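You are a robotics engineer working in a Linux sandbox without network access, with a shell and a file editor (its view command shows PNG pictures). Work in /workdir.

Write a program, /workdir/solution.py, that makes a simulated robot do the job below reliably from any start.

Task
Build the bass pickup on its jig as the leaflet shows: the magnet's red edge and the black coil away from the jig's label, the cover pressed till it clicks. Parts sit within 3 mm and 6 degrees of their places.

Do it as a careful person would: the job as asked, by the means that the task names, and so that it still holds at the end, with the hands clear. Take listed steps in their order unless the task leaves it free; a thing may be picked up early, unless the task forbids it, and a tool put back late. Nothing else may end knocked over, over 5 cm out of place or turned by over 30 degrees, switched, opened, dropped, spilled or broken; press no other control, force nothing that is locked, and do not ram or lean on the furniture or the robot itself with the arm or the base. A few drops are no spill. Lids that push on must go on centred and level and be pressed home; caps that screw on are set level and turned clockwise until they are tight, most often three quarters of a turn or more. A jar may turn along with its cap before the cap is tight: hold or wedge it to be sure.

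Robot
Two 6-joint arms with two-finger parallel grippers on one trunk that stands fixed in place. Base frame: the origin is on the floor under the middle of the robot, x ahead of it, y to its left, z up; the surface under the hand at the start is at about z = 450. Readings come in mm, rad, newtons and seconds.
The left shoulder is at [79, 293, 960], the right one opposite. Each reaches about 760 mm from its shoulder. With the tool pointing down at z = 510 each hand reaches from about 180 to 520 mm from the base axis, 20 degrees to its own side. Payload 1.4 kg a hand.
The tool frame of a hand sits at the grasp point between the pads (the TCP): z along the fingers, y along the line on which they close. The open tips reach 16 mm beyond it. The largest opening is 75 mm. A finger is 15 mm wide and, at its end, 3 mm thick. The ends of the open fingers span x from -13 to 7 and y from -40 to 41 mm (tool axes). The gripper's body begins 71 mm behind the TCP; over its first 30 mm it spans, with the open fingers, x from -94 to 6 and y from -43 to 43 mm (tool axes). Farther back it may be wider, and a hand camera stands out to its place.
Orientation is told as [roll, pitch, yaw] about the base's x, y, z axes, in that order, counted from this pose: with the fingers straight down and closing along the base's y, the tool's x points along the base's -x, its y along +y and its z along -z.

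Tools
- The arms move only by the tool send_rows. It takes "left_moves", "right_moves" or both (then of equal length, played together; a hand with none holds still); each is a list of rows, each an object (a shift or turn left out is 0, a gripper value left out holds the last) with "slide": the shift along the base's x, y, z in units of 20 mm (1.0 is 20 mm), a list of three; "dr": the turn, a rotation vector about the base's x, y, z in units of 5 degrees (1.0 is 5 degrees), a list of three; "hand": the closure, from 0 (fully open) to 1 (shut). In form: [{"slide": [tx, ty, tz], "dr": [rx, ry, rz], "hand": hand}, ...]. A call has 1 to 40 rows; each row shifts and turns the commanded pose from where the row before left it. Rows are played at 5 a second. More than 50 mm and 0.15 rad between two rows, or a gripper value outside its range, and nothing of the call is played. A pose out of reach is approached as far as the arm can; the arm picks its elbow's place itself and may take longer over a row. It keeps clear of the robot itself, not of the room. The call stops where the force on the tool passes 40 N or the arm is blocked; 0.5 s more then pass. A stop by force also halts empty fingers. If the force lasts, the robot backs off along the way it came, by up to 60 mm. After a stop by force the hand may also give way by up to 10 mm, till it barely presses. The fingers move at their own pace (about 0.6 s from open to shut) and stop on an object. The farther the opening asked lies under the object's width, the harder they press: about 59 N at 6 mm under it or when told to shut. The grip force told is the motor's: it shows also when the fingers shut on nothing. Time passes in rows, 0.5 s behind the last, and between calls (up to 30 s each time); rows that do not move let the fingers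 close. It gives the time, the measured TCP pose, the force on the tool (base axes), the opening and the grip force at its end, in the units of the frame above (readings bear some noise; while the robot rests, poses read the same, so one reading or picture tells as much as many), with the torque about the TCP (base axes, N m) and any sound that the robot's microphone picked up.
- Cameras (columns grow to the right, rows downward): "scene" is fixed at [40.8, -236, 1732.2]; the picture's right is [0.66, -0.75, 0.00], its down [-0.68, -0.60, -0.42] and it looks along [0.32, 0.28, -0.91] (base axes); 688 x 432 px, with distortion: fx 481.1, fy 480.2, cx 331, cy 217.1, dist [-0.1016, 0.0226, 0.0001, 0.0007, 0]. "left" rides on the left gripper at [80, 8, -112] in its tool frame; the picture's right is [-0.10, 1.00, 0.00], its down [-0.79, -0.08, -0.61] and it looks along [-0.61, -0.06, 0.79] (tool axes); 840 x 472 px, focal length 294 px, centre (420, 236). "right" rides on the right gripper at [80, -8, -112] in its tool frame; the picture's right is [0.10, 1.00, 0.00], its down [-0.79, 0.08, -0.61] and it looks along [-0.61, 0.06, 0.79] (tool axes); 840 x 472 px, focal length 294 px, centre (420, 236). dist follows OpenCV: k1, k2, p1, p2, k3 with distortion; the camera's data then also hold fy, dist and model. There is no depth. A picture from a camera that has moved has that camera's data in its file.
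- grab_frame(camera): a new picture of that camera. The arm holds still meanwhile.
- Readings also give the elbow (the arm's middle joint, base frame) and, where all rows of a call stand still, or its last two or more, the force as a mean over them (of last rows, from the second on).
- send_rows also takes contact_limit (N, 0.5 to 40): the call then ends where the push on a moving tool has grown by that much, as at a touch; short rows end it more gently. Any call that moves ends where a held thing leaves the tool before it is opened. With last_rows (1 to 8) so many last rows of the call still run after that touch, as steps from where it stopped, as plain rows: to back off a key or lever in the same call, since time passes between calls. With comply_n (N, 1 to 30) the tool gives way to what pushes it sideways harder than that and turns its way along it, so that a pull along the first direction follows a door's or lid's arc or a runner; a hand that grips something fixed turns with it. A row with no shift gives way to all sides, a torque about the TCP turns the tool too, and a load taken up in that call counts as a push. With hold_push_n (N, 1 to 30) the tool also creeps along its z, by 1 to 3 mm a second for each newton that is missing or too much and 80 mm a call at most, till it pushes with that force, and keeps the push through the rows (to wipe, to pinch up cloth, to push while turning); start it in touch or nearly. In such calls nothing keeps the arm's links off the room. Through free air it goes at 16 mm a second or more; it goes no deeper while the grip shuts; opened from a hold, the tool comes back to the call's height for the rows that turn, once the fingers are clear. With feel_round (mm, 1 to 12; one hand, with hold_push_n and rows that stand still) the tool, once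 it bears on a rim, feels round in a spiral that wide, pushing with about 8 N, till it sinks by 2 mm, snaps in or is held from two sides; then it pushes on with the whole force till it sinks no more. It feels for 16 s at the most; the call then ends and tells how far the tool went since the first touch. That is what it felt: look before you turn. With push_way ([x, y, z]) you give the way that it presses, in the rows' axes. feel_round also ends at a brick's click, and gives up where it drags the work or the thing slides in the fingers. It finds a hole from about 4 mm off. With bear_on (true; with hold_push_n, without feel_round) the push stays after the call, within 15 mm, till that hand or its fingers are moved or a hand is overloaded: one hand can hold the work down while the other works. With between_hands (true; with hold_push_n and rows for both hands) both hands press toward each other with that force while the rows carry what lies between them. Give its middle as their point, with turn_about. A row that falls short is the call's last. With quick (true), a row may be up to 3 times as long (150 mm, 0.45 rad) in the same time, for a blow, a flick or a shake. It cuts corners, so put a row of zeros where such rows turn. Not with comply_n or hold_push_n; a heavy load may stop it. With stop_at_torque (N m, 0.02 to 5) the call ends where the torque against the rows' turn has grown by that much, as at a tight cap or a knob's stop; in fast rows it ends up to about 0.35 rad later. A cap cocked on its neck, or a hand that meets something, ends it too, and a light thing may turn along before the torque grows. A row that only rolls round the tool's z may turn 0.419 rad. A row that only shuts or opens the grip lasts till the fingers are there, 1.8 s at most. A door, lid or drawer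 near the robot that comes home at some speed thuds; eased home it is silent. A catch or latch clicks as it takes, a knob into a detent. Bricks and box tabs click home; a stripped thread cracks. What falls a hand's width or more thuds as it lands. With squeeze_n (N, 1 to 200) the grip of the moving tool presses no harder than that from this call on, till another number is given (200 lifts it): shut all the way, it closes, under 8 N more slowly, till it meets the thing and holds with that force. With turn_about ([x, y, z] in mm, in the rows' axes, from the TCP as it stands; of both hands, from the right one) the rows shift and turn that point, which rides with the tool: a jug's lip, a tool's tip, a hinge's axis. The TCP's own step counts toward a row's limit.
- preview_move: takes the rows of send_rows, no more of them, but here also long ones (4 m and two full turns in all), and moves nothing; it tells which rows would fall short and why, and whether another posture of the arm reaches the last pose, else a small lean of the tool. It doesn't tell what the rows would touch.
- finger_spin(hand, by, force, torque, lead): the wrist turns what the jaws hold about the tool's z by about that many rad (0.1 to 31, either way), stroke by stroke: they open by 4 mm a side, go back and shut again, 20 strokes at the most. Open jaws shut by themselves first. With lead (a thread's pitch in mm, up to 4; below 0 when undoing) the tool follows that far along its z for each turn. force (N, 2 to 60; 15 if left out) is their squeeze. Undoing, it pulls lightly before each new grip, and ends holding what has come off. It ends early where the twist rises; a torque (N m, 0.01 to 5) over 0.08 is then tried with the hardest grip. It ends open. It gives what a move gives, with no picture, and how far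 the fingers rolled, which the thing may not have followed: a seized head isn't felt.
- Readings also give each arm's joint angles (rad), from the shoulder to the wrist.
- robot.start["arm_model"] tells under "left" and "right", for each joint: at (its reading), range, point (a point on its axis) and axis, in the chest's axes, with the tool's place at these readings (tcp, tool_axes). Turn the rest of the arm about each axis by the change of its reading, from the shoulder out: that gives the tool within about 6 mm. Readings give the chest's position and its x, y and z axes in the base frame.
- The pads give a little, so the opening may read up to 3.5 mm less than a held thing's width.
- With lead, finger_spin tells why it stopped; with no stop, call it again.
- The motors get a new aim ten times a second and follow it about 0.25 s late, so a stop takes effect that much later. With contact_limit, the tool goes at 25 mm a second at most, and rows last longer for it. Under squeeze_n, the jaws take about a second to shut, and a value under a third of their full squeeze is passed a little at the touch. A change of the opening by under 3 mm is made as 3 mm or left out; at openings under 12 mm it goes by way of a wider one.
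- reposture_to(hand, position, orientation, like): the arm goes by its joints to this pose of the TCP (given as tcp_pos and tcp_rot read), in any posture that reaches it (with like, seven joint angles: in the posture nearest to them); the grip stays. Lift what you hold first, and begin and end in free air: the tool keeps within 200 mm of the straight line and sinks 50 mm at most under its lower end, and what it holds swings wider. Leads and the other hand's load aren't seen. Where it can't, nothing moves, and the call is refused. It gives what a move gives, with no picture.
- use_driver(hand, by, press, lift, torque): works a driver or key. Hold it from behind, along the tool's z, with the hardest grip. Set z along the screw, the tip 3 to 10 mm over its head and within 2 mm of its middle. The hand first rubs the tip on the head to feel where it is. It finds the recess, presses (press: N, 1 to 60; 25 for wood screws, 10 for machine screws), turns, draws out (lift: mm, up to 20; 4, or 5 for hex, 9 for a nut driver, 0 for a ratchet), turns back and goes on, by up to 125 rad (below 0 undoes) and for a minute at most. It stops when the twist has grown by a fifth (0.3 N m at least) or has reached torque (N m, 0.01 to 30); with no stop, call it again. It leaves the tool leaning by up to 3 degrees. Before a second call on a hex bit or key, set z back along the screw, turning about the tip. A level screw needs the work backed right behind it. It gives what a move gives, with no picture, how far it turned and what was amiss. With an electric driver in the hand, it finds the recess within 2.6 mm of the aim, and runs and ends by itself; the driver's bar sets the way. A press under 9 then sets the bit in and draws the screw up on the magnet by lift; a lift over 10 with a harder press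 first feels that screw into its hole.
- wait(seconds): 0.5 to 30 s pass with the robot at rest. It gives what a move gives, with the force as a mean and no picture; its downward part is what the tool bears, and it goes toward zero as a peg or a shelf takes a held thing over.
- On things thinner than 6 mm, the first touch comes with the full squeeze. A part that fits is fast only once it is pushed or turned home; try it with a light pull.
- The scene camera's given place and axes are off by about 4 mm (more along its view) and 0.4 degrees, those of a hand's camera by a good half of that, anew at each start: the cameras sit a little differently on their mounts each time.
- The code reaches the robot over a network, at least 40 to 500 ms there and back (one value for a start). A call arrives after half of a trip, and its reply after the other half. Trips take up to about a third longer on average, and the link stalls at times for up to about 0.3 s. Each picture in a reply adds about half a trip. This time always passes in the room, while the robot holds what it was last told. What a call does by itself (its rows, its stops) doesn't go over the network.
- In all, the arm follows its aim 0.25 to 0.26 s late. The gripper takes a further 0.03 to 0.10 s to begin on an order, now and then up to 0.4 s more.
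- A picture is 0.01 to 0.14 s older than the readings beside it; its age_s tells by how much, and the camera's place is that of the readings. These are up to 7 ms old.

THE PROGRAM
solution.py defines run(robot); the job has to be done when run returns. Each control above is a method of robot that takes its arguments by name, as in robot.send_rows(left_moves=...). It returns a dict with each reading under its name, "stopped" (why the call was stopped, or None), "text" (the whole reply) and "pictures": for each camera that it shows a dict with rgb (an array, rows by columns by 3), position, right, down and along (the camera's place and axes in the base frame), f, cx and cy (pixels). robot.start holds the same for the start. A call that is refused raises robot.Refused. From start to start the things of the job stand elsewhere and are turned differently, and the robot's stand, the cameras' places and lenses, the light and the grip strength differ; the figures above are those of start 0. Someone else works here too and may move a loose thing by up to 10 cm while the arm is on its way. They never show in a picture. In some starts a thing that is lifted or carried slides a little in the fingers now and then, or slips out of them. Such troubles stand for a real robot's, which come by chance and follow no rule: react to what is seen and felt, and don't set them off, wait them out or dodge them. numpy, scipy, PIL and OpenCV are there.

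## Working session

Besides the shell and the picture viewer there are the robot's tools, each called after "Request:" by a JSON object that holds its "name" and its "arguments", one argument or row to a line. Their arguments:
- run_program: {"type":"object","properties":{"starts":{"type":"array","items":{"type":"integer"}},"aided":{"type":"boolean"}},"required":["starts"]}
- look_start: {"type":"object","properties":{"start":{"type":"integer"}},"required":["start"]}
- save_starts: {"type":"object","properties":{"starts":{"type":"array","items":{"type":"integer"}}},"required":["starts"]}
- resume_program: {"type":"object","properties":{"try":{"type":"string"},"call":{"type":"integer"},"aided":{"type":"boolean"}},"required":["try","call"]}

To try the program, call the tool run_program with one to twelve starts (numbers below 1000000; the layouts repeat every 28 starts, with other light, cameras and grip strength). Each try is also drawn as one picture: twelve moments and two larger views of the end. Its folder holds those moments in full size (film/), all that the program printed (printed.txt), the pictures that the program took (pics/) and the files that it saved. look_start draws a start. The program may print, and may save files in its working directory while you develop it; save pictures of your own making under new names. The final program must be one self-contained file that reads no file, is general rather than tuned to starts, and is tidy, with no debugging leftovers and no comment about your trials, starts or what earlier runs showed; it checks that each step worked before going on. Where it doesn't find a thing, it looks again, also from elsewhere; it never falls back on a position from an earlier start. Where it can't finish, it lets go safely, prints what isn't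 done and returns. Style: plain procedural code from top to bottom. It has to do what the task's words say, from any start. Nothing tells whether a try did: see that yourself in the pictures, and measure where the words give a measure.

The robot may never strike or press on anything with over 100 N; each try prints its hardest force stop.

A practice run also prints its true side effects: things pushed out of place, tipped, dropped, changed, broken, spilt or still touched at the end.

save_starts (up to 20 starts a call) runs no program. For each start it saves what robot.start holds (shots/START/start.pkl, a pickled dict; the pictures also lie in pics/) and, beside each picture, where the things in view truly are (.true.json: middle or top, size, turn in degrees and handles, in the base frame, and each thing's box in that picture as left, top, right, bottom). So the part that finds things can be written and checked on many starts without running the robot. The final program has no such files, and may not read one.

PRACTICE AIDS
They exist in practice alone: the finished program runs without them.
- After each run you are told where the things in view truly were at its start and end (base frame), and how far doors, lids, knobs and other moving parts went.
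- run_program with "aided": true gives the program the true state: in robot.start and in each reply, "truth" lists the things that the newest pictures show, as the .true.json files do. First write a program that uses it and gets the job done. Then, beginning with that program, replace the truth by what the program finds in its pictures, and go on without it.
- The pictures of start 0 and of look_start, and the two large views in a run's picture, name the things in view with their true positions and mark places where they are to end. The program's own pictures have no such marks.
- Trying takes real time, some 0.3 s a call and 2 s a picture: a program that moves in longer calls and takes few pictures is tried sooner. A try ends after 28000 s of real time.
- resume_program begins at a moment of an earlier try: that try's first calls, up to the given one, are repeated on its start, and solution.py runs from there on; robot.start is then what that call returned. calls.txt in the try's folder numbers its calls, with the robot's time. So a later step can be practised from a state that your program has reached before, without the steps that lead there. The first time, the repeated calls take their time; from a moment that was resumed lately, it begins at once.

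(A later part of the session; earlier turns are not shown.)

```bash
cd /workdir; cat src/e_find.py
```

```text
# ---------------------------------------------------------------- finding things

CELL = 2.0
GRID = np.stack(np.meshgrid(np.arange(150, 790, CELL), np.arange(-340, 428, CELL), [BENCH_Z],
                            indexing="ij"), -1)[:, :, 0]
ON_BENCH = spread([10, 10, 0.2], [0.1, 0.1, 10])
PROPPED = spread(10, 10)
STANDING = spread([5, 5, 0.3], [0.2, 0.2, 0.01])
FALLEN = spread(4, [10, 10, 0.01])
ON_GUIDES = spread([0.6, 0.6, 3], [2, 2, 0.7])
KNOWN = spread(0.25, 0.15)

CREAM, BLACK, WOOD, RED = (0.55, 0.5, 0.3), (-0.9, -0.9, -0.85), (0.4, 0.15, -0.25), (0.3, -1.0, -1.0)
COIL_HOLES = [(4, 4, x, 0, BLACK) for x in POLE_HOLES]
LOOKS = {   # kind of shape, heights of the face that is looked for, its patches (half sizes, middle, tone)
    "rack": ("rack", (12,), [(76, 34, 0, 0, WOOD)]
             + [(4, 4, x, j * 20, BLACK) for x in (-54, -18, 18, 54) for j in BOTH]),
    "cover": ("cover", (23,), [(50, 28, 0, 0, BLACK)]),
    "ring": ("ring", (11,), [(66, 37, 0, 0, CREAM), (50, 28, 0, 0, (0, 0, 0))]),
    "cream coil": ("coil", (12,), [(44, 11, 0, 0, CREAM)] + COIL_HOLES),
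    "black coil": ("coil", (12,), [(44, 11, 0, 0, BLACK)]),
    "magnet": ("magnet", (8,), [(36, 6.5, 0, 0, BLACK), (36, 2.5, 0, 4.5, RED)]),
    "plate": ("plate", (11, 15, 19), [(44, 3, 0, j * 21, WOOD) for j in BOTH]),
    "rest": ("rest", (7,), [(5, 30, i * 30, 0, WOOD) for i in BOTH] + [(25, 6, 0, 0, WOOD)]),
}


def add_thing(name, kind, pose, freedom=ON_BENCH):
    """Notes a thing; its freedom is the covariance of the ways in which it can lie otherwise."""
    THINGS[name] = {"name": name, "kind": kind, "shape": SHAPES[kind], "pose": pose, "prior": pose,
                    "spread": freedom, "freedom": freedom, "loose": kind in GRIPS}
    return THINGS[name]


def note_miss(thing):
    """Notes a spot at which a thing could not be had, so that it is trusted less from now on."""
    JOB["misses"].append(carry(thing["pose"], thing["shape"]["size"] * UP / 2))


def settle(thing):
    thing.update(prior=thing["pose"], spread=KNOWN)


def tones(view, colours):
    """Colours of the picture as logarithms, counted from the colour of the bench."""
    if "bench" not in view:
        pixels = project(view, GRID[40:220:4, 60:320:4].reshape(-1, 3))
        seen = sample(view["rgb"], pixels)[sample(view["free"], pixels)]
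        view["bench"] = np.median(seen if len(seen) else view["rgb"].reshape(-1, 3), axis=0).astype(np.float32)
    return np.log((colours + np.float32(10)) / (view["bench"] + 10))


def smooth(view):
    return cv2.GaussianBlur(view["rgb"], (0, 0), 0.7)


def tones_at(view, points):
    return tones(view, sample(smooth(view), project(view, points)))


def blueness(view):
    return np.clip((cv2.transform(tones(view, smooth(view)), np.array([[-1, 0, 1]])) - 0.3) / 0.25, 0, 1)


def label_in_front(views, jig):
    """Whether the jig's face at -y is less blue in its middle than toward its ends, unless it cannot be seen."""
    along = np.arange(-78, 79, 3.0)
    points = carry(jig["pose"], np.c_[along, np.full(len(along), -45), np.full(len(along), 7.5)])
    paler = []
    for view in views:
        eye = carry(inv(jig["pose"]), view["pose"][:3, 3])
        if eye[1] + 45 < -0.25 * norm(eye) and in_sight(view, points, jig).mean() > 0.7:
            blue = tones_at(view, points) @ [-1, 0, 1]
            paler.append(np.median(blue[abs(along) > 42]) - np.median(blue[abs(along) < 33]))
    return len(paler) < 2 or np.median(paler) > 0.15


def find_jig(views):
    """Finds the blue jig and calibrates both arms on its outline. The label ends up at the jig's -y."""
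    votes, looks = 0, 1
    for view in views:
        pixels = project(view, GRID + 16 * UP)
        votes = votes + sample(blueness(view) * view["free"], pixels)
        looks = looks + sample(view["free"], pixels)
    count, labels, stats, _ = cv2.connectedComponentsWithStats((votes / looks > 0.4).astype(np.uint8))
    if count < 2 or stats[1:, 4].max() * CELL ** 2 < 7000:
        return False
    spots = GRID[labels == 1 + stats[1:, 4].argmax()][:, :2]
    long_way = np.linalg.eigh(np.cov(spots.T))[1][:, 1]
    pose = on_bench(*spots.mean(0), np.arctan2(long_way[1], long_way[0]) % np.pi - np.pi)
    jig = add_thing("jig", "jig", pose, spread([30, 30, 0.1], [0.05, 0.05, 10]))
    jig["shape"] = shape_of([outline(85, 45, 14)], [box(1, 1, 0, 1)])
    for view in views:
        view["image"] = (100 * cv2.GaussianBlur(blueness(view), (0, 0), 1.5)).astype(np.uint8)
    adjust(views, [jig], (50, 50, 35, 25, 15, 10), calibrate=True)
    for view in views:
        view["image"] = view["rgb"]
    jig["shape"] = SHAPES["jig"]
    for looseness in (8, 3):
        for view in views:
            align_view(view, jig, looseness)
        adjust(views, [jig], (3, 2.5, 2), calibrate=True, looseness=looseness / 2)
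    if not label_in_front(views, jig):
        jig["pose"] = jig["prior"] = jig["pose"] @ spin(2, np.pi)
    return True


def cell_of(points):
    """The column and row in the grid of cells."""
    return (points - GRID[0, 0])[..., 1::-1] / CELL


def footprint(thing, margin):
    """Which cells lie under the thing."""
    covered = np.zeros(GRID.shape[:2], np.uint8)
    for corners in box_corners(thing["shape"]["boxes"], margin):
        hull = cv2.convexHull(np.round(16 * cell_of(carry(thing["pose"], corners))).astype(np.int32))
        cv2.fillConvexPoly(covered, hull, 1, shift=4)
    return covered > 0


def from_above(view, image, height):
    """An image of the view, laid onto the cells at this height over the bench."""
    lens = np.array([[view["f"], 0, view["centre"][0]], [0, view["f"], view["centre"][1]], [0, 0, 1]])
    cells = np.c_[[0, CELL, 0, 0], [CELL, 0, 0, 0], np.r_[GRID[0, 0] + height * UP, 1]]
    return cv2.warpPerspective(image, lens @ inv(view["pose"])[:3] @ cells, GRID.shape[1::-1],
                               flags=cv2.INTER_LINEAR | cv2.WARP_INVERSE_MAP)


def view_weights(view, height):
    """How much the view tells about each cell: the nearer the more, and nothing where it is hidden."""
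    x, y, z = view["pose"][:3, 3]
    away = (GRID[:, :1, 0] - x) ** 2 + (GRID[:1, :, 1] - y) ** 2 + (z - BENCH_Z) ** 2
    ahead = (GRID - view["pose"][:3, 3]) @ view["pose"][:3, 2] > 0
    return (from_above(view, view["free"].astype(np.uint8), height) * ahead * (200 ** 2 / away) ** 2).astype(np.float32)


def bench_mosaic(views, height):
    """The tones at this height over the bench, counted from those of the bare bench nearby; 0 beyond it."""
    total, weights = 0, 1e-6
    for view in views:
        weight = view_weights(view, height)[..., None]
        total, weights = total + weight * tones(view, from_above(view, smooth(view), height)), weights + weight
    mosaic, bench = total / weights, 0
    for limit in (0.3, 0.2, 0.12):
        bare = (abs(mosaic - bench).max(2) < limit) & (np.ptp(mosaic - bench, axis=2) < limit / 2)
        bare = cv2.morphologyEx((bare & (weights[..., 0] > 0.005)).astype(np.uint8), cv2.MORPH_OPEN, np.ones((5, 5)))
        sums = cv2.GaussianBlur(np.dstack([mosaic * bare[..., None], bare]).astype(np.float32), (0, 0), 20)
        bench = sums[..., :3] / (sums[..., 3:] + 1e-3)
    inside = np.zeros(bare.shape, bool)
    front, right = (np.argmax(counts > 0.25 * counts.max()) for counts in (bare.sum(1), bare.sum(0)))
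    inside[max(front - 3, 0):, max(right - 3, 0):] = True
    return ((mosaic - bench) * (inside[..., None] & (weights > 0.005))).astype(np.float32)


def likely_places(mosaic, patches):
    """The places and turns at which the patches match the mosaic best, with their scores."""
    half = np.abs(np.array([patch[:4] for patch in patches])).reshape(-1, 2, 2).sum(1).max(0) + 7
    cells = int(norm(half) / CELL) + 1
    offsets = CELL * np.stack(np.mgrid[-cells:cells + 1, -cells:cells + 1], -1)
    colour_only = 0.75 * (patches[0][4] == WOOD)
    mosaic = mosaic - colour_only * mosaic.mean(2, keepdims=True)
    size = mosaic.shape[:2]
    spectrum = fft.rfft2(np.roll(np.dstack([mosaic, (mosaic ** 2).sum(2)]), (cells, cells), (0, 1)).transpose(2, 0, 1))
    best, turns = np.zeros(size), np.zeros(size)
    for turn in rad(np.arange(0, 360 if patches[-1][4] == RED else 180, 5)):
        local = offsets @ spin(2, turn)[:2, :2]
        template = np.zeros((4,) + local.shape[:2], np.float32)
        for half_x, half_y, x, y, tone in patches:
            share = np.clip(([half_x, half_y] - abs(local - [x, y])) / CELL + 0.5, 0, 1).prod(2)
            template[:3] += share * (np.reshape(tone, (3, 1, 1)) - template[:3])
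        template -= colour_only * template[:3].mean(0)
        template[3] = (abs(local) < half).all(2)
        product = spectrum * fft.rfft2(template, size).conj()
        match, energy, own = fft.irfft2(product[:3].sum(0)), fft.irfft2(product[3]), (template[:3] ** 2).sum()
        score = match / np.sqrt(own * (np.maximum(energy, 0) + 0.15 * own))
        turns[score > best] = turn
        best = np.maximum(best, score)
    peaks = np.argwhere((best == cv2.dilate(best, np.ones((11, 11)))) & (best > 0.35))
    return [(best[i, j], *GRID[i, j, :2], turns[i, j]) for i, j in peaks]


def best_views(views, thing, count):
    """The views that show most of the thing, and from nearest."""
    worth = [len(visible_edges(view, thing)) / norm(view["pose"][:3, 3] - thing["pose"][:3, 3]) ** 2
             for view in views]
    return [views[k] for k in np.argsort(worth)[::-1][:count] if worth[k] > 0]


def fit_guess(views, kind, bonus, pose, freedom, scope):
    """Fits a large thing by its edges near a guessed pose. The rank is the share of them seen, plus the bonus.

    A fit counts less where most of the thing would be hidden in every view.
    """
    part = {"shape": SHAPES[kind], "pose": pose}
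    views = best_views(views, part, 5)
    twist, score = search(views, part, scope, (MEDIUM, FINE), 1200)
    pose = pose @ twist_pose(twist)
    shares = [in_sight(view, carry(pose, SHAPES[kind]["edges"][:, :3])).mean() for view in views]
    score *= min(max(shares, default=0) / 0.4, 1)
    return {"rank": score + bonus, "score": score, "kind": kind, "bonus": bonus, "pose": pose, "freedom": freedom,
            "scope": scope}


def fit_part(name, views, kind, heights, patches):
    """Looks for a large thing by its colours and where it was let go, and gives the fits that its edges bear out."""
    taken = np.any([footprint(thing, 3) for thing in THINGS.values() if thing["kind"] != "pole"], axis=0)
    places = [place + (height - heights[0],) for height in heights
              for place in likely_places(bench_mosaic(views, height) * ~taken[..., None], patches)]
    fits = []
    for count, (match, x, y, turn, lift) in enumerate(sorted(places, reverse=True)[:12]):
        if (count > 3 or match < max(places)[0] - 0.15) and any(fit["score"] > 0.6 for fit in fits):
            break
        fits += [fit_guess(views, kind, match / 2, on_bench(x, y, turn), ON_BENCH, spread([3, 3, 0.2], [0.1, 0.1, 3])),
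                 fit_guess(views, kind, match / 2 - 0.06, on_bench(x, y, turn, lift), PROPPED, spread([3, 3, 4], 4))]
    if name in JOB["let_go"]:
        pose = JOB["let_go"][name]
        floor = support_height(carry(pose, SHAPES[kind]["edges"][:, :3]))
        for height in {floor.max(), floor.mean()}:
            part = {"shape": SHAPES[kind], "pose": on_bench(*pose[:2, 3], heading(pose), height)}
            twist, _ = search(best_views(views, part, 5), part, spread([12, 12, 5], [12, 9, 12]), count=20000)
            fits.append(fit_guess(views, kind, 0.25, part["pose"] @ twist_pose(twist), PROPPED, spread([3, 3, 1.5], 3)))
    for fit in sorted(fits, key=lambda fit: -fit["rank"])[:2]:   # a row of holes also fits when it is shifted
        fits += [fit_guess(views, kind, fit["bonus"] - 0.02, fit["pose"] @ shift(along), fit["freedom"], fit["scope"])
                 for along in (-19, -9, 9, 19)]
    return [fit for fit in fits if fit["score"] > 0.45]


def find_part(name, views):
    """Notes a large thing if it is found. One that has been handled may have come to stand on its edge."""
    fits = fit_part(name, views, *LOOKS[name])
    kind = LOOKS[name][0] + " on edge"
    if name in JOB["let_go"] and kind in SHAPES:
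        half_x, half_y, top = SHAPES[kind]["size"]
        fits += fit_part(name, views, kind, (top,), [(half_x, half_y, 0, 0, BLACK)])
    if fits:
        best = max(fits, key=lambda fit: fit["rank"])
        add_thing(name, best["kind"], best["pose"], best["freedom"])["score"] = best["score"]


def find_red_edge(views, thing):
    """Turns a magnet's frame about if the views show its red edge at -y."""
    if thing["kind"] == "magnet" and views:
        strips = [carry(thing["pose"], line((-30, y, 8), (30, y, 8))[:, :3]) for y in (-4.2, 4.2)]
        near, far = (np.median([tones_at(view, strip) @ [1, -1, 0] for view in views]) for strip in strips)
        if near > far + 0.15:
            thing["pose"] = thing["prior"] = thing["pose"] @ spin(2, np.pi)


def like_steel(views, pose, heights, darkest):
    """Whether the views show a pole at these heights neither dark nor coloured."""
    colours = np.array([tones_at(view, carry(pose, np.outer(heights, UP))) for view in views])
    return (len(views) > 1 and np.median(colours, axis=(0, 2)).mean() > darkest
            and np.median(np.ptp(colours, axis=2), axis=0).mean() < 0.25)


def shows_copper(view, pose):
    """Whether a coil's winding shows where the top of a pole should be, as it does in an empty hole."""
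    return np.median(tones_at(view, carry(pose, arc(0, 0, POLE_HEIGHT, 2.2)[:, :3])) @ [1, 0, -1]) > 0.4


def find_at_place(views, step):
    """Looks for a part on the guides of its step. A large one has to have been let go there."""
    place, fits = THINGS[step["on"]]["pose"] @ shift(*step["at"]), []
    found, left = THINGS.get(step["name"]), JOB["let_go"].get(step["name"], shift())
    if step["kind"] != "pole" and norm((left - place)[:2, 3]) > 15:
        return
    if found and norm((found["pose"] - place)[:2, 3]) > 8 and found["score"] > 0.55:
        return
    THINGS.pop(step["name"], None)
    for height in np.arange(0.5, step["entry"], 3):
        part = {"shape": SHAPES[step["kind"]], "pose": place @ shift(z=height)}
        chosen = best_views(views, part, 6)
        twist, score = search(chosen, part, spread([0.4, 0.4, 0.8], [1.5, 1.5, 0.5]), (MEDIUM, FINE), 300, 15)
        pose = part["pose"] @ twist_pose(twist)
        if height + twist[2] > -2.5 and (step["kind"] != "pole" or like_steel(chosen, pose, [POLE_HEIGHT], -0.7)):
            fits.append((score, pose))
    score, pose = max(fits, key=lambda fit: fit[0], default=(0, None))
    if score > (found["score"] - 0.05 if found else 0.45):
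        add_thing(step["name"], step["kind"], pose, ON_GUIDES)["score"] = score
    elif found:
        THINGS[step["name"]] = found


def find_leaflet(mosaic):
    """The foot of the leaflet is the long straight edge behind the jig where the bench turns white."""
    rise = cv2.Sobel(mosaic.mean(2), -1, 0, 1, ksize=5)
    x, y = THINGS["jig"]["pose"][:2, 3]
    along = np.arange(-150, 150, 4.0)
    feet = []
    for turn in rad(np.arange(-15, 15.1, 0.5)):
        for foot in np.arange(x + 130, GRID[-1, 0, 0], CELL):
            cells = cell_of(np.c_[foot - along * np.tan(turn), y + along, along])
            feet.append((np.percentile(sample(rise, cells), 30), foot, turn))
    strength, foot, turn = max(feet)
    if strength > 1.5:
        settle(add_thing("leaflet", "leaflet", on_bench(foot - 8, y, turn) @ spin(1, rad(22))))


def known_edges(view):
    """Which pixels lie on the edges of known things."""
    known = np.zeros(view["free"].shape, np.uint8)
    for thing in THINGS.values():
        edges = visible_edges(view, thing)
        ends = [project(view, carry(thing["pose"], edges[:, :3] + s * 2 * edges[:, 3:])) for s in BOTH]
        cv2.polylines(known, list(np.stack(ends, 1).round().astype(np.int32)), False, 1, 4)
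    return known > 0


def stray_edges(view):
    """How dense the edges lie that no known thing accounts for."""
    edge_maps(view)
    edges = view["edges"] / np.float32(255)
    return cv2.GaussianBlur(edges * (edges > 0.4) * ~known_edges(view), (0, 0), 3)


def support_height(spots):
    """The top of the known things at these spots of the bench, counted from the bench."""
    heights = np.zeros(len(spots))
    for thing in [thing for thing in THINGS.values() if thing["kind"] not in ("pole", "leaflet")]:
        local = carry(inv(thing["pose"]), spots)[:, None, :2]
        boxes = thing["shape"]["boxes"]
        over = ((local > boxes[:, :2]) & (local < boxes[:, 3:5])).all(2)
        heights = np.maximum(heights, (over * (boxes[:, 5] + thing["pose"][2, 3] - BENCH_Z)).max(1))
    return heights


def fit_pole(views, spot, fallen):
    """The best standing or fallen pole near a spot: its score, pose and freedom.

    The score is the share of its edges that are seen, less a doubt for one that has fallen, has been
    missed there before or lies far aside.
    """
    x, y, floor = spot[0], spot[1], support_height(spot[None])[0]
    poses = [on_bench(x, y, 0, floor)]
    if fallen:
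        poses = [on_bench(x, y, turn, floor + POLE_RADIUS + 12.5 * np.sin(slope)) @ spin(1, np.pi / 2 - slope)
                 @ shift(z=-12.5) for turn in rad(np.arange(0, 360, 20)) for slope in rad([0, 22]) if slope or turn < 3]
    pole = {"shape": SHAPES["pole"], "pose": poses[0]}
    views = best_views(views, pole, 7)
    if fallen:
        rough = [search(views, dict(pole, pose=pose), spread([3, 3, 3], 1), (MEDIUM,), 40, 4)[1] for pose in poses]
        pole["pose"] = poses[int(np.argmax(rough))]
    for share in (0.6, 0.25):
        twist, score = search(views, pole, (FALLEN if fallen else STANDING) * share ** 2, (MEDIUM, FINE), 200, 12)
        pole["pose"] = pole["pose"] @ twist_pose(twist)
    middle = carry(pole["pose"], [0, 0, 12.5])
    core = carry(pole["pose"], box_corners(pole["shape"]["boxes"], -3)[0])
    if (score < 0.2 or (core[:, 2] - BENCH_Z < support_height(core) - 1.5).any()
            or not like_steel(views, pole["pose"], [7, 12.5, 18] if fallen else [18, 22], -0.42)):
        score = -np.inf
    score -= 0.08 * fallen + 0.12 * min(sum(norm(middle - miss) < 8 for miss in JOB["misses"]), 3)
    score -= max(abs(middle[1] - THINGS["jig"]["pose"][1, 3]) - 270, 0) / 1000
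    return score, pole["pose"], FALLEN if fallen else STANDING


def stray_votes(views, height):
    """How well the views agree, for each cell at this height, on edges that belong to nothing known."""
    weights = [np.sqrt(view_weights(view, height)) for view in views]
    votes = sum(weight * from_above(view, np.minimum(stray_edges(view), 0.15), height)
                for view, weight in zip(views, weights)) / (sum(weights) + 0.3)
    votes = cv2.GaussianBlur(votes, (0, 0), 1)
    votes -= cv2.morphologyEx(votes, cv2.MORPH_OPEN, np.ones((15, 15)))
    for thing in THINGS.values():
        if thing["kind"] not in ("rack", "rest", "jig"):
            votes[footprint(thing, 10 if thing["kind"] == "leaflet" else 2)] = 0
    return votes


def standing_votes(views, cells):
    """How well the views show a standing pole on each of the cells."""
    edges = facing_edges(SHAPES["pole"], np.array([150, 0, 200]))[::2]
    spots = GRID[cells] + support_height(GRID[cells])[:, None] * UP
    total, weights = np.zeros(len(spots)), np.full(len(spots), 0.3)
    for view in views:
        weight = np.sqrt(view_weights(view, 15))[cells]
        seen = weight > 0.15
        toward = view["pose"][:3, 3] - spots[seen]
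        poses = spin(2, np.arctan2(toward[:, 1], toward[:, 0]))
        poses[:, :3, 3] = spots[seen]
        total[seen] += weight[seen] * edge_support(view, poses, edges, FINE) / len(edges)
        weights[seen] += weight[seen]
    votes = np.zeros(GRID.shape[:2])
    votes[cells] = total / weights
    return votes


def best_cells(votes, least, count):
    peaks = np.argwhere((votes == cv2.dilate(votes, np.ones((9, 9)))) & (votes > least))
    return [GRID[i, j] for i, j in sorted(peaks, key=lambda peak: -votes[tuple(peak)])[:count]]


def loose_poles():
    return [thing for thing in THINGS.values() if thing["kind"] == "pole" and thing["loose"]]


def note_poles(fits, least, wanted):
    """Adds the best of the fitted poles until as many as wanted are known."""
    for score, pose, freedom in sorted(fits, key=lambda fit: -fit[0]):
        middle = carry(pose, [0, 0, 12.5])
        apart = [norm(carry(pole["pose"], [0, 0, 12.5]) - middle) for pole in loose_poles()]
        if score > least and len(apart) < wanted and min(apart, default=99) > 9:
            name = next(f"pole {k}" for k in range(1, 99) if f"pole {k}" not in THINGS)
            add_thing(name, "pole", pose, freedom)["score"] = score


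def find_poles(views, wanted):
    """Looks for standing poles first, and for fallen ones if some are missing."""
    cells = stray_votes(views, 23) > 0.012
    wanted += len(loose_poles())
    fits = [fit_pole(views, spot, False) for spot in best_cells(standing_votes(views, cells), 0.1, wanted + 6)]
    note_poles(fits, 0.38, wanted)
    if len(loose_poles()) < wanted:
        spots = best_cells(stray_votes(views, 7), 0.025, 24)
        for view in views:
            view["maps"] = edge_maps({"rgb": view["rgb"], "free": view["free"] & ~known_edges(view)})
        note_poles(fits + [fit_pole(views, spot, True) for spot in spots], -np.inf, wanted)


def map_bench(views):
    """Notes the leaflet and the cells that show bare bench."""
    mosaic = bench_mosaic(views, 0)
    find_leaflet(mosaic)
    bare = (abs(mosaic).max(2) < 0.16) & (mosaic != 0).any(2)
    JOB["bare"] = cv2.morphologyEx(bare.astype(np.uint8), cv2.MORPH_OPEN, np.ones((5, 5))) > 0


def check_coils(views):
    """Counts a coil as loose again if it has no poles in it yet and the views do not show it in its place."""
    for name in {step["on"] for step in STEPS if step["kind"] == "pole"} & set(THINGS):
        if not any(done(step) for step in STEPS if step["on"] == name):
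            if search(best_views(views, THINGS[name], 6), THINGS[name], KNOWN, (FINE,), 20, 4)[1] < 0.45:
                JOB["let_go"][name] = THINGS.pop(name)["pose"]


def find_everything(views):
    """Finds the jig, the fixtures and all parts that are not built in yet. Tells whether there is a jig."""
    for thing in [thing for thing in THINGS.values() if thing["loose"]]:
        del THINGS[thing["name"]]
    if "jig" in THINGS:
        for view in views:
            align_view(view, THINGS["jig"], 3)
        adjust(views, list(THINGS.values()), (3, 2))
        check_coils(views)
    elif not find_jig(views):
        return False
    for name in sorted(LOOKS, key=lambda name: name in JOB["let_go"]):
        if name not in THINGS:
            find_part(name, views)
    find_at_place(views, steps_left()[0])
    adjust(views, list(THINGS.values()), (3, 2, 1.5), calibrate=True)
    map_bench(views)
    find_poles(views, 8 - sum(thing["kind"] == "pole" for thing in THINGS.values()))
    for thing in THINGS.values():
        if thing["loose"]:
            find_red_edge(best_views(views, thing, 4), thing)
        settle(thing)
    return True
```

```bash
cd /workdir; cat src/d_vision.py src/f_plan.py
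```

```text
# ---------------------------------------------------------------- pictures

FINGER_TIP = 16.0
FINGER_PROFILE = np.array([   # along the tool's z: front edge, back edge, thickness
    [15.9, 5.7, -4.5, 2.9], [0.0, 6.0, -18.6, 5.5], [-14.0, 6.0, -33.0, 8.3],
    [-30.0, 6.5, -50.0, 14.5], [-48.0, 6.5, -90.0, 22.0], [-66.0, 6.5, -94.0, 24.0]])
VIEW_SPREAD = rad([0.07, 0.08, 0.1, 0.12, 0.12, 0.12])
COARSE, MEDIUM, FINE = 5.6, 2.8, 1.4   # blurs of the edge maps, in pixels


def camera_mount(hand):
    return ARMS[hand]["mount"] @ twist_pose(ARMS[hand]["errors"][12:18])


def place_view(view):
    hand = view["hand"]
    view["joints"] = view["q"] + joint_error(hand, view["q"]) + view["bias"]
    view["tool"] = tool_at(hand, view["joints"])
    view["pose"] = view["tool"] @ camera_mount(hand)


def make_view(hand, picture):
    """A picture with the camera's pose and a mask of the pixels that the gripper leaves free."""
    arm = ARMS[hand]
    view = {"hand": hand, "q": arm["q"], "bias": arm["bias"], "opening": arm["opening"], "f": picture["f"],
            "centre": np.array([picture["cx"], picture["cy"]]) - 0.5, "rgb": picture["rgb"], "image": picture["rgb"]}
    place_view(view)
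    z, front, back, thickness = FINGER_PROFILE.T
    hulls = [[(x, j * y, depth) for x, y, depth in ((8, 26, -66), (7, 43, -71), (-40, 45, -90), (30, 22, -110))
              for j in BOTH]]
    hulls += [[(x[k], j * (view["opening"] / 2 + out * thickness[k]), z[k])
               for k in (n, n + 1) for x in (front, back) for out in (0, 1)]
              for n in range(len(z) - 1) for j in BOTH]
    covered = np.zeros(view["rgb"].shape[:2], np.uint8)
    for hull in hulls:
        pixels = project(view, carry(view["tool"], hull))
        cv2.fillConvexPoly(covered, cv2.convexHull(np.round(pixels).astype(np.int32)), 1)
    view["free"] = cv2.dilate(covered, np.ones((5, 5))) == 0
    view["free"][[0, 1, -2, -1]] = view["free"][:, [0, 1, -2, -1]] = False
    return view


def project(view, points):
    local = (points - view["pose"][:3, 3]) @ view["pose"][:3, :3]
    return local[..., :2] / np.maximum(local[..., 2:], 1.0) * view["f"] + view["centre"]


def sample(image, pixels, *more):
    """Nearest pixels of an image; those outside give its border."""
    columns = np.clip(pixels[..., 0] + 0.5, 0, image.shape[1] - 1).astype(int)
    rows = np.clip(pixels[..., 1] + 0.5, 0, image.shape[0] - 1).astype(int)
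    return image[(rows, columns) + more]


def behind_boxes(points, eye, boxes, margin):
    """Which points are hidden from the eye by boxes that are grown by the margin."""
    way = 1 / (eye - points + 1e-9)[:, None]
    first = (boxes[:, :3] - margin - points[:, None]) * way
    second = (boxes[:, 3:] + margin - points[:, None]) * way
    enter, leave = np.minimum(first, second).max(2), np.maximum(first, second).min(2)
    return (leave > np.maximum(enter, 0)).any(1)


def facing_edges(shape, eye):
    """The shape's edges and the contours of its posts, as seen from a point of its frame.

    The shorter a post looks from there, the fewer points lie on its sides.
    """
    edges = [shape["edges"]]
    for x, y, foot, top, radius in shape["posts"]:
        way = eye - [x, y, (foot + top) / 2]
        toward, aside = np.arctan2(way[1], way[0]), max(norm(way[:2]), radius)
        wide = np.arccos(radius / aside)
        for angle in (toward - wide, toward + wide):
            spot = x + radius * np.cos(angle), y + radius * np.sin(angle)
            edges.append(line(spot + (foot + 1,), spot + (top - 1,), 1.5 * norm(way) / aside))
        if radius == POLE_RADIUS:
            for z, inward, open_end in ((foot, 1, eye[2] < foot), (top, -1, eye[2] > top)):
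                edges += ([arc(x, y, z, radius - 0.9), arc(x, y, z + 0.8 * inward, radius)] if open_end else
                          [arc(x, y, z + 0.6 * inward, radius - 0.2, toward - wide, toward + wide)])
            return np.vstack(edges)
    edges = np.vstack(edges)
    return edges[~behind_boxes(edges[:, :3], eye, shape["boxes"], -0.03)]


def in_sight(view, points, but=None):
    """Which points are in the picture and hidden by nothing that is known."""
    clear = sample(view["free"], project(view, points))
    for thing in THINGS.values():
        if thing is not but and clear.any():
            inward = inv(thing["pose"])
            clear[clear] = ~behind_boxes(carry(inward, points[clear]), carry(inward, view["pose"][:3, 3]),
                                         thing["shape"]["boxes"], 0.3)
    return clear


def visible_edges(view, thing):
    edges = facing_edges(thing["shape"], carry(inv(thing["pose"]), view["pose"][:3, 3]))
    return edges[in_sight(view, carry(thing["pose"], edges[:, :3]), thing)]


def enough_seen(thing, edges):
    """Whether so many edge points are enough for a fit; the fingers leave only few of a held thing's."""
    return len(edges) > (7 if thing is JOB["held"] else 12)


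def edge_geometry(view, pose, edges):
    """Pixels and normals of edge points, and how far they move across for a twist of the pose."""
    relative = inv(view["pose"]) @ pose
    points, ways = carry(relative, edges[:, :3]), edges[:, 3:] @ relative[:3, :3].T
    rays = points[:, :2] / points[:, 2:]
    along = ways[:, :2] - rays * ways[:, 2:]
    normals = along[:, ::-1] * [-1, 1] / (norm(along, axis=1)[:, None] + 1e-9)
    slope = np.c_[normals, -(normals * rays).sum(1)] * view["f"] / points[:, 2:] @ relative[:3, :3]
    return rays * view["f"] + view["centre"], normals, np.c_[slope, np.cross(edges[:, :3], slope)]


def nearest_edges(image, pixels, normals, reach):
    """Distance along each normal to the picture's edge, and the edge's contrast."""
    steps = np.arange(-reach - 1.5, reach + 1.6, 0.5)
    spots = pixels[:, None] + steps[:, None] * normals[:, None]
    profile = 0
    for aside in (-1, 0, 1):
        at = (spots + aside * normals[:, None, ::-1] * [1, -1]).astype(np.float32)
        profile = profile + cv2.remap(image, at[..., 0], at[..., 1], cv2.INTER_CUBIC) / 3
    change = norm((profile[:, 4:] - profile[:, :-4]).reshape(len(pixels), len(steps) - 4, -1), axis=2)
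    before, middle, after = change[:, :-2], change[:, 1:-1], change[:, 2:]
    peaks = np.where((middle >= after) & (middle > before), middle, 0)
    best = (np.sqrt(peaks) * np.exp(-(steps[3:-3] / reach) ** 2)).argmax(1)
    a, b, c = (part[np.arange(len(pixels)), best] for part in (before, middle, after))
    fine = 0.25 * np.clip((a - c) / (a - 2 * b + c - 1e-9), -1, 1)
    return steps[3:-3][best] + fine, peaks[np.arange(len(pixels)), best]


def edge_equations(view, pose, edges, reach):
    """Linear equations that would bring the edges onto those of the picture."""
    pixels, normals, slopes = edge_geometry(view, pose, edges)
    offsets, contrast = nearest_edges(view["image"], pixels, normals, reach)
    return slopes, offsets, contrast ** 2 / (contrast ** 2 + 20 ** 2)


def normal_equations(equations, twist, reach):
    slopes, offsets, weights = equations
    scale = max(0.45, reach / 3.5)
    weights = weights / (1 + ((offsets - slopes @ twist) / scale) ** 2) ** 2 / (3 * scale) ** 2
    return (slopes.T * weights) @ slopes, slopes.T @ (weights * offsets)


def camera_twists(view, pose):
    """How a thing at this pose seems to move with each joint, the camera's mount and the arm's root."""
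    inward = inv(pose)
    _, points, axes = arm_chain(view["hand"], view["joints"])
    points, axes = carry(inward, points), axes @ inward[:3, :3].T
    return (-np.c_[np.cross(points, axes), axes].T, -twist_map(inward @ view["pose"]),
            -twist_map(inward @ arm_root(view["hand"])))


def finger_edges(opening):
    """The contours of the open fingers' ends that the camera sees, in the tool frame."""
    z, front, back, thickness = FINGER_PROFILE[:3].T
    edges = []
    for j in BOTH:
        inner, outer = j * opening / 2, j * (opening / 2 + thickness)
        edges += [line((front[k], outer[k], z[k]), (front[k + 1], outer[k + 1], z[k + 1]), 1.5) for k in (0, 1)]
        edges.append(line((front[0], inner, z[0]), (front[0], outer[0], z[0]), 0.3))
        edges.append(line((back[0], inner, z[0]), (back[1], inner, z[1]), 1.5))
    return np.vstack(edges)


def adjust(views, things, reaches, calibrate=False, looseness=1.0):
    """Fits the poses of things and views, and if asked both arms' errors, to the pictures' edges."""
    for reach in reaches:
        arms = list(ARMS.values())
        known = [np.diag((ERROR_SPREAD * (1 if calibrate else 1e-4)) ** -2.0) for _ in arms]
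        known += [np.diag((VIEW_SPREAD * looseness) ** -2.0) for _ in views]
        known += [inv(thing["spread"]) for thing in things]
        away = np.concatenate([(arm["errors"] - USUAL_ERRORS) * calibrate for arm in arms]
                              + [view["bias"] for view in views]
                              + [pose_twist(inv(thing["prior"]) @ thing["pose"]) for thing in things])
        pairs = []
        for v, view in enumerate(views):
            errors = 24 * list(ARMS).index(view["hand"]) + np.arange(24)
            load = gravity_load(view["hand"], view["q"])
            if calibrate and view["opening"] > 60:
                pairs.append((edge_equations(view, view["tool"], finger_edges(view["opening"]), reach + 2),
                              errors[12:18], camera_twists(view, view["tool"])[1]))
            for t, thing in enumerate(things):
                edges = visible_edges(view, thing)
                if enough_seen(thing, edges):
                    joints, mount, root = camera_twists(view, thing["pose"])
                    columns = np.r_[errors, 48 + 6 * v + np.arange(6), 48 + 6 * (len(views) + t) + np.arange(6)]
                    pairs.append((edge_equations(view, thing["pose"], edges, reach), columns,
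                                  np.hstack([joints, joints * load, mount, root, joints, np.eye(6)])))
        prior, step = block_diag(*known), 0 * away
        for _ in range(4):
            matrix, vector = prior.copy(), -prior @ away
            for equations, columns, chain in pairs:
                part, pull = normal_equations(equations, chain @ step[columns], reach)
                matrix[np.ix_(columns, columns)] += chain.T @ part @ chain
                vector[columns] += chain.T @ pull
            step = np.linalg.solve(matrix, vector)
        for arm, change in zip(arms, step[:48].reshape(2, 24)):
            arm["errors"] = arm["errors"] + change * calibrate
        changes = step[48:].reshape(-1, 6)
        for view, change in zip(views, changes):
            view["bias"] = view["bias"] + change
            place_view(view)
        for thing, change in zip(things, changes[len(views):]):
            thing["pose"] = thing["pose"] @ twist_pose(change)


def edge_maps(view):
    """For each blur, how near each spot lies to an edge of each of eight directions, from 0 to 255."""
    if "maps" not in view:
        logs = cv2.GaussianBlur(np.log(view["rgb"] + np.float32(25)), (0, 0), 0.8)
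        across, down = cv2.Sobel(logs, -1, 1, 0, scale=0.125), cv2.Sobel(logs, -1, 0, 1, scale=0.125)
        a, b = (cv2.transform(square, np.ones((1, 3))) for square in (across ** 2 - down ** 2, 2 * across * down))
        slope, angle = np.sqrt(np.hypot(a, b)), np.arctan2(b, a) / 2
        rows, columns = np.indices(slope.shape, np.float32)
        beside = [cv2.remap(slope, columns + s * np.cos(angle), rows + s * np.sin(angle), cv2.INTER_LINEAR)
                  for s in (-1, 1, -3, 3)]
        power = np.maximum(slope - np.minimum(*beside[2:]), 0) ** 2
        strength = 255 * power / (power + 0.02 ** 2) * (view["free"] & (slope >= np.maximum(*beside[:2])))
        ridge = strength > 1
        apart = abs((angle[ridge, None] / np.pi * 8 - np.arange(8, dtype=np.float32) + 4) % 8 - 4)
        shares = strength[ridge, None] * np.clip(1.6 - 1.25 * apart, 0, 1)
        view["maps"], view["edges"] = {}, strength.astype(np.uint8)
        for blur in (COARSE, MEDIUM, FINE):
            cells = np.zeros([int(size / blur) + 1 for size in slope.shape] + [8], np.float32)
            np.add.at(cells, tuple(((index[ridge] + 0.5) / blur).astype(int) for index in (rows, columns)), shares)
            view["maps"][blur] = np.minimum(cv2.GaussianBlur(cells, (0, 0), 0.95) * (2.6 / blur), 255).astype(np.uint8)
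    return view["maps"]


def edge_support(view, poses, edges, blur):
    """For each of many poses, the sum of the picture's support for the edge points, each from 0 to 1."""
    if len(poses) > 1000:
        return np.hstack([edge_support(view, half, edges, blur) for half in np.array_split(poses, 2)])
    relative = (inv(view["pose"]) @ poses)[:, :3].transpose(1, 0, 2).astype(np.float32)
    edges = edges.T.astype(np.float32)
    points, ways = relative[..., :3] @ edges[:3] + relative[..., 3:], relative[..., :3] @ edges[3:]
    rays = points[:2] / points[2]
    along = ways[:2] - rays * ways[2]
    bins = (np.arctan2(along[0], -along[1]) * (8 / np.pi) + 8.5).astype(np.int8) % 8
    cells = rays * (view["f"] / blur) + np.float32((view["centre"] + 0.5) / blur - 0.5)[:, None, None]
    return sample(edge_maps(view)[blur], cells.transpose(1, 2, 0), bins).sum(1) / 255


def search(views, thing, covariance, blurs=(COARSE, MEDIUM, FINE), count=2500, keep=40):
    """Random search for the thing's pose. Gives the best twist and the share of edges it explains."""
    seen = [(view, visible_edges(view, thing)) for view in views]
    seen = [(view, edges[::1 + len(edges) * len(seen) // 300]) for view, edges in seen if enough_seen(thing, edges)]
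    if not seen:
        return np.zeros(6), 0.0
    slopes = np.vstack([edge_geometry(view, thing["pose"], edges)[2] for view, edges in seen])
    stiffness = inv(covariance)
    twists = RNG.normal(size=(count, 6)) @ np.linalg.cholesky(covariance).T
    twists[0] = 0
    for blur in np.repeat(blurs, 3):
        poses = thing["pose"] @ twist_pose(twists)
        scores = sum(edge_support(view, poses, edges, blur) for view, edges in seen) / len(slopes)
        order = np.argsort(0.003 * (twists @ stiffness * twists).sum(1) - scores)[:keep]
        best = twists[order]
        scatter = np.linalg.cholesky(inv(slopes.T @ slopes / len(slopes) * 4 / blur ** 2 + 6 * stiffness))
        twists = np.vstack([best, np.repeat(best, 15, 0) + RNG.normal(size=(15 * len(best), 6)) @ scatter.T])
    return best[0], scores[order[0]]


def align_view(view, thing, looseness):
    """Corrects the view's pose by a search for a thing whose place is known."""
    joints = camera_twists(view, thing["pose"])[0]
    twist, score = search([view], thing, (joints * (VIEW_SPREAD * looseness) ** 2) @ joints.T)
    if score > 0.35:
        view["bias"] = view["bias"] + np.linalg.solve(joints, twist)
        place_view(view)


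# ---------------------------------------------------------------- planning

LEANS = rad(np.arange(-45, 56, 5))
SKEWS = rad([0, 15, -15, 30, -30, 45, -45])
GAPS = (9.0, 6.0, 3.5)                # room between an open finger and the part
DETOUR = 4.0                          # cost of setting a part down and gripping it anew
BODY_FRONT, BODY_TOP = 163.0, 858.0   # the robot's own trunk, which the hands keep clear of
BULK = box_corners([[-94, -43, -110, 8, 43, -71], [-94, -30, -71, -70, 30, -50], [66, -21, -130, 92, 21, -104],
                    [-82, -38, -200, -6, 38, -110]]).reshape(-1, 3)
SIGHT = np.linspace([80, 0, -112], [0, 0, FINGER_TIP], 12)   # from the camera to the fingertips


def gripper_points():
    """Points on the shut gripper, and how far each moves for one mm of opening."""
    points = []
    for z in np.r_[np.arange(FINGER_TIP, -30, -4), -38, -48, -60]:
        front, back, thickness = (np.interp(-z, -FINGER_PROFILE[:, 0], FINGER_PROFILE[:, k]) for k in (1, 2, 3))
        points += [(x, j * y, z, j / 2) for x in np.linspace(back, front + 0.5, min(2 + int((front - back) / 5), 9))
                   for y in (0, thickness) for j in BOTH]
    points += [tuple(point) + (0,) for point in BULK]
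    points += [(x, y, z, 0) for x, z in ((92, -104), (79, -98), (92, -130), (66, -104)) for y in range(-21, 22, 7)]
    return np.array(points)


GRIPPER = gripper_points()


def gripper_at(tools, openings):
    points = GRIPPER[:, :3] + np.multiply.outer(np.multiply.outer(openings, GRIPPER[:, 3]), [0, 1, 0])
    return carry(tools, points)


def clearance(tools, openings, but=None):
    """For each tool pose, the least room between the gripper and the bench or a known thing."""
    points = gripper_at(tools, np.broadcast_to(openings, len(tools))).astype(np.float32)
    margins = 0.03 * np.maximum(FINGER_TIP - 10 - GRIPPER[:, 2], 0)
    room = points[..., 2] - BENCH_Z + 2.5 * (margins == 0)
    for thing in THINGS.values():
        if thing is not but:
            corners = carry(thing["pose"], box_corners(thing["shape"]["boxes"]).reshape(-1, 3))
            near = ((points > corners.min(0) - 10) & (points < corners.max(0) + 10)).all(-1)
            local, boxes = carry(inv(thing["pose"]), points[near])[:, None], thing["shape"]["boxes"]
            outside = np.maximum(boxes[:, :3] - local, local - boxes[:, 3:])
            away = norm(np.maximum(outside, 0), axis=2) + np.minimum(outside.max(2), 0)
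            room[near] = np.minimum(room[near], away.min(1))
    return (room - margins).min(1)


def body_cost(points):
    """How near each set of points comes to the robot's body."""
    ahead = np.where(points[..., 2] < BODY_TOP, points[..., 0], np.inf).min(-1) - BODY_FRONT
    return np.where(ahead > 0, 2 * np.maximum(1 - ahead / 20, 0) ** 2, np.inf)


def reach_cost(hand, tools):
    """How near the arm comes to its limits, the bench and the robot's body; infinite beyond them."""
    stack = tools.reshape(-1, 4, 4)
    room = np.minimum(joint_room(joints_for(hand, stack)), joint_room(joints_for(hand, shift(z=50) @ stack)) + 0.02)
    bulk = carry(stack, BULK)
    above = bulk[..., 2].min(1) - BENCH_Z
    cost = 0.15 / np.maximum(room, 1e-3) + np.maximum(1 - above / 12, 0) ** 2 + body_cost(bulk + [8, 0, 0])
    return np.where((room > 0.03) & (above > 2), cost, np.inf).reshape(tools.shape[:-2])


def pose_cost(hand, tools, openings, but=None):
    """The cost of reach and of tight room together."""
    cost = reach_cost(hand, tools)
    able = np.isfinite(cost)
    if able.any():
        tools, openings = tools[able], np.broadcast_to(openings, cost.shape)[able]
        room = clearance(tools, openings, but)
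        cost[able] += np.where(room > 0, 3 * np.maximum(1 - room / 4.5, 0) ** 2, np.inf)
        cost[able] += body_cost(gripper_at(pose_as_read(hand, tools), openings)) + body_cost(carry(tools, SIGHT))
    return cost


def lean_cost(tools):
    """An upright hand sees best where a part goes."""
    return ((np.arcsin(-tools[..., 2, 0]) + rad(5)) / rad(28)) ** 2


def aiming_cost(tools):
    """From far aside, the camera cannot tell the height of a part from its place."""
    beyond = np.maximum(np.arcsin(-tools[..., 2, 0]) - rad(27), 0)
    return lean_cost(tools) + np.where(beyond < rad(20), beyond / rad(2), np.inf)


def grasps_of(kind):
    """Tool poses in a part's frame, with the widths there and their costs."""
    grasps, widths, costs = [], [], []
    for x, y, z, yaw, width, cost in GRIPS[kind]:
        for turn in (yaw, yaw + np.pi)[:1 if kind == "pole" else 2]:
            for lean in LEANS:
                lift = 5 * abs(np.sin(lean)) * (kind != "pole")
                grasps.append(hand_pose(x, y, z + lift, turn, lean) @ shift(-0.6, 0, -FINGER_TIP))
                widths.append(width)
                costs.append(cost + (x * np.cos(turn) + y * np.sin(turn)) / 30)
    return np.array(grasps), np.array(widths), np.array(costs)


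def same_turns(kind):
    """The turns about its upright axis that leave a part as it was."""
    return spin(2, rad(np.arange(0, 360, {"pole": 15, "magnet": 360}.get(kind, 180))))


def same_poses(thing):
    """The poses that describe the thing equally well: a pole may be rolled, or turned end for end."""
    pose = thing["pose"]
    if thing["kind"] != "pole":
        return pose[None]
    ends = [pose, pose @ shift(z=POLE_HEIGHT) @ spin(0, np.pi)]
    if abs(pose[2, 2]) > 0.95:
        return ends[int(pose[2, 2] < 0)] @ same_turns("pole")
    return np.array([end @ spin(2, np.arctan2(end[2, 1], end[2, 0]) + half) for end in ends for half in (0, np.pi)])


def is_on_edge(thing):
    return thing["kind"].endswith("on edge")


def free_spots(thing):
    """Poses in which the thing could lie on the bare bench, each with a cost for being crowded."""
    taken = ~JOB["bare"] & ~footprint(thing, 10)
    for other in THINGS.values():
        if other is not thing:
            taken |= footprint(other, 0)
    room = cv2.distanceTransform((~taken).astype(np.uint8), cv2.DIST_L2, 3) * CELL
    pitch = 50 if thing["kind"] == "pole" else 25
    spots = np.array([on_bench(x, y, turn) for x in range(270, 560, pitch) for y in range(-300, 301, pitch)
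                      for turn in rad(np.arange(0, 360, 30))])
    half_x, half_y = thing["shape"]["size"][:2]
    points = [(x, y, 0) for x in np.linspace(-half_x, half_x, 7) for y in (-half_y, 0, half_y)]
    margins = sample(room, cell_of(carry(spots, points))).min(1)
    return spots[margins > 14], (30 / margins[margins > 14]) ** 2


def places_for(step):
    """The poses that complete a step, as offsets from the part that it builds on."""
    return shift(*step["at"]) @ same_turns(step["kind"])


def placing_cost(hand, thing, step, grasps, widths):
    """The cost of each way to complete the step (rows) with each grasp (columns)."""
    tools = (THINGS[step["on"]]["pose"] @ places_for(step) @ shift(z=step["drop"] + 1))[:, None] @ grasps
    return pose_cost(hand, tools, widths + 7, thing) + aiming_cost(tools) + (np.inf if is_on_edge(thing) else 0)


def stopovers(thing, step):
    """Free spots from which the step can be completed, with the cost of doing so.

    A thing that stands on its edge is set down there tipped so far that it falls flat.
    """
    grasps, widths, costs = grasps_of(thing["kind"])
    spots, crowding = free_spots(thing)
    if is_on_edge(thing):
        rims = [j * thing["shape"]["size"][1] for j in BOTH]
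        tipped = np.array([shift(y=y) @ spin(0, -np.sign(y) * rad(50)) @ shift(y=-y) for y in rims])
        return (spots[:, None] @ tipped).reshape(-1, 4, 4), np.repeat(crowding, 2) + DETOUR
    remaining = np.full(len(spots), np.inf)
    for hand in SIDE:
        placing = placing_cost(hand, thing, step, grasps, widths).min(0) + costs
        best = np.argsort(placing)[:12]
        for turn in same_turns(thing["kind"])[::6]:
            again = reach_cost(hand, spots[:, None] @ turn @ grasps[best])
            remaining = np.minimum(remaining, (again + placing[best]).min(1))
    able = np.isfinite(remaining)
    return spots[able], (remaining + crowding + DETOUR)[able]


def within_reach(hand, tool, opening=None):
    """Asks the robot whether it could play this pose, coming from above, with its fingers so far open."""
    arm = ARMS[hand]
    use(hand)
    if opening and tool[0, 3] < BODY_FRONT + 110 and abs(opening - arm["opening"]) > 3:
        set_fingers(hand, opening)
    goal = shift(x=-2) @ pose_as_read(hand, tool)
    path = [arm["command"], joints_for(hand, shift(z=50) @ goal, True)]
    poses = [tool_at(hand, q, True) for q in np.linspace(*path, 5)] + [shift(z=-3) @ goal]
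    if np.isnan(poses).any():
        return False
    reply = JOB["robot"].preview_move(**{hand + "_moves": [row_between(a, b) for a, b in zip(poses, poses[1:])]})
    return "would fall short" not in reply["text"]


def choose_grasp(thing, step):
    """The best way to pick the thing up for this step, or None."""
    grasps, widths, costs = grasps_of(thing["kind"])
    spots, remaining = stopovers(thing, step)
    poses = same_poses(thing)
    options = []
    for hand in SIDE:
        onward = placing_cost(hand, thing, step, grasps, widths).min(0)
        for skew in SKEWS[:1 if thing["kind"] in ("pole", "ring") else None]:
            if abs(skew) / rad(10) + 2 * (skew != 0) > min([option[0] for option in options], default=np.inf):
                break
            approaches = grasps.copy()
            approaches[:, :3, :3] = spin(2, skew)[:3, :3] @ grasps[:, :3, :3]
            approaches[:, :3, 3] = carry(grasps, [[0, 0, FINGER_TIP]])[:, 0] - FINGER_TIP * approaches[:, :3, 2]
            for gap in GAPS:
                openings = np.minimum(widths / np.cos(skew) + 16 * abs(np.tan(skew)) + 2 * gap, FULL_OPENING)
                picking = pose_cost(hand, poses[:, None] @ approaches, openings) + costs
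                picking += abs(skew) / rad(10) + 2 * (skew != 0) + 0.3 * lean_cost(grasps) + 3 / gap
                for flat in np.argsort(picking, axis=None)[:60]:
                    p, g = np.unravel_index(flat, picking.shape)
                    if np.isfinite(picking[p, g]):
                        further = onward[g]
                        if further > DETOUR and len(spots):
                            further = min(further, (reach_cost(hand, spots @ grasps[g]) + remaining).min())
                        options.append((picking[p, g] + further + RNG.uniform(0, JOB["setbacks"]), {
                            "hand": hand, "pose": poses[p], "approach": approaches[g], "grasp": grasps[g],
                            "opening": openings[g], "width": widths[g], "gap": gap}))
    for cost, plan in sorted(options, key=lambda option: option[0])[:60]:
        if np.isfinite(cost) and within_reach(plan["hand"], plan["pose"] @ plan["approach"], plan["opening"]):
            return dict(plan, cost=cost)
    return None


def spots_for(hand, step):
    """The stopovers that the held thing can be taken to, best first, and their costs."""
    thing = JOB["held"]
    spots, remaining = stopovers(thing, step)
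    costs = pose_cost(hand, spots @ inv(thing["grip"]), thing["width"] + 10, thing) + remaining
    best = np.argsort(costs)[:min(np.isfinite(costs).sum(), 25)]
    return spots[best], costs[best]


def choose_place(hand, step):
    """The offset at which the held thing completes the step, or None if it had better be gripped anew."""
    thing, base, offsets = JOB["held"], THINGS[step["on"]], places_for(step)
    grasp = inv(thing["grip"])
    costs = placing_cost(hand, thing, step, grasp[None], thing["width"])[:, 0]
    limit = DETOUR if costs.min() < DETOUR else min(spots_for(hand, step)[1], default=np.inf)
    for k in np.argsort(costs):
        if costs[k] < limit and within_reach(hand, base["pose"] @ offsets[k] @ shift(z=step["drop"]) @ grasp):
            return offsets[k]
    return None
```

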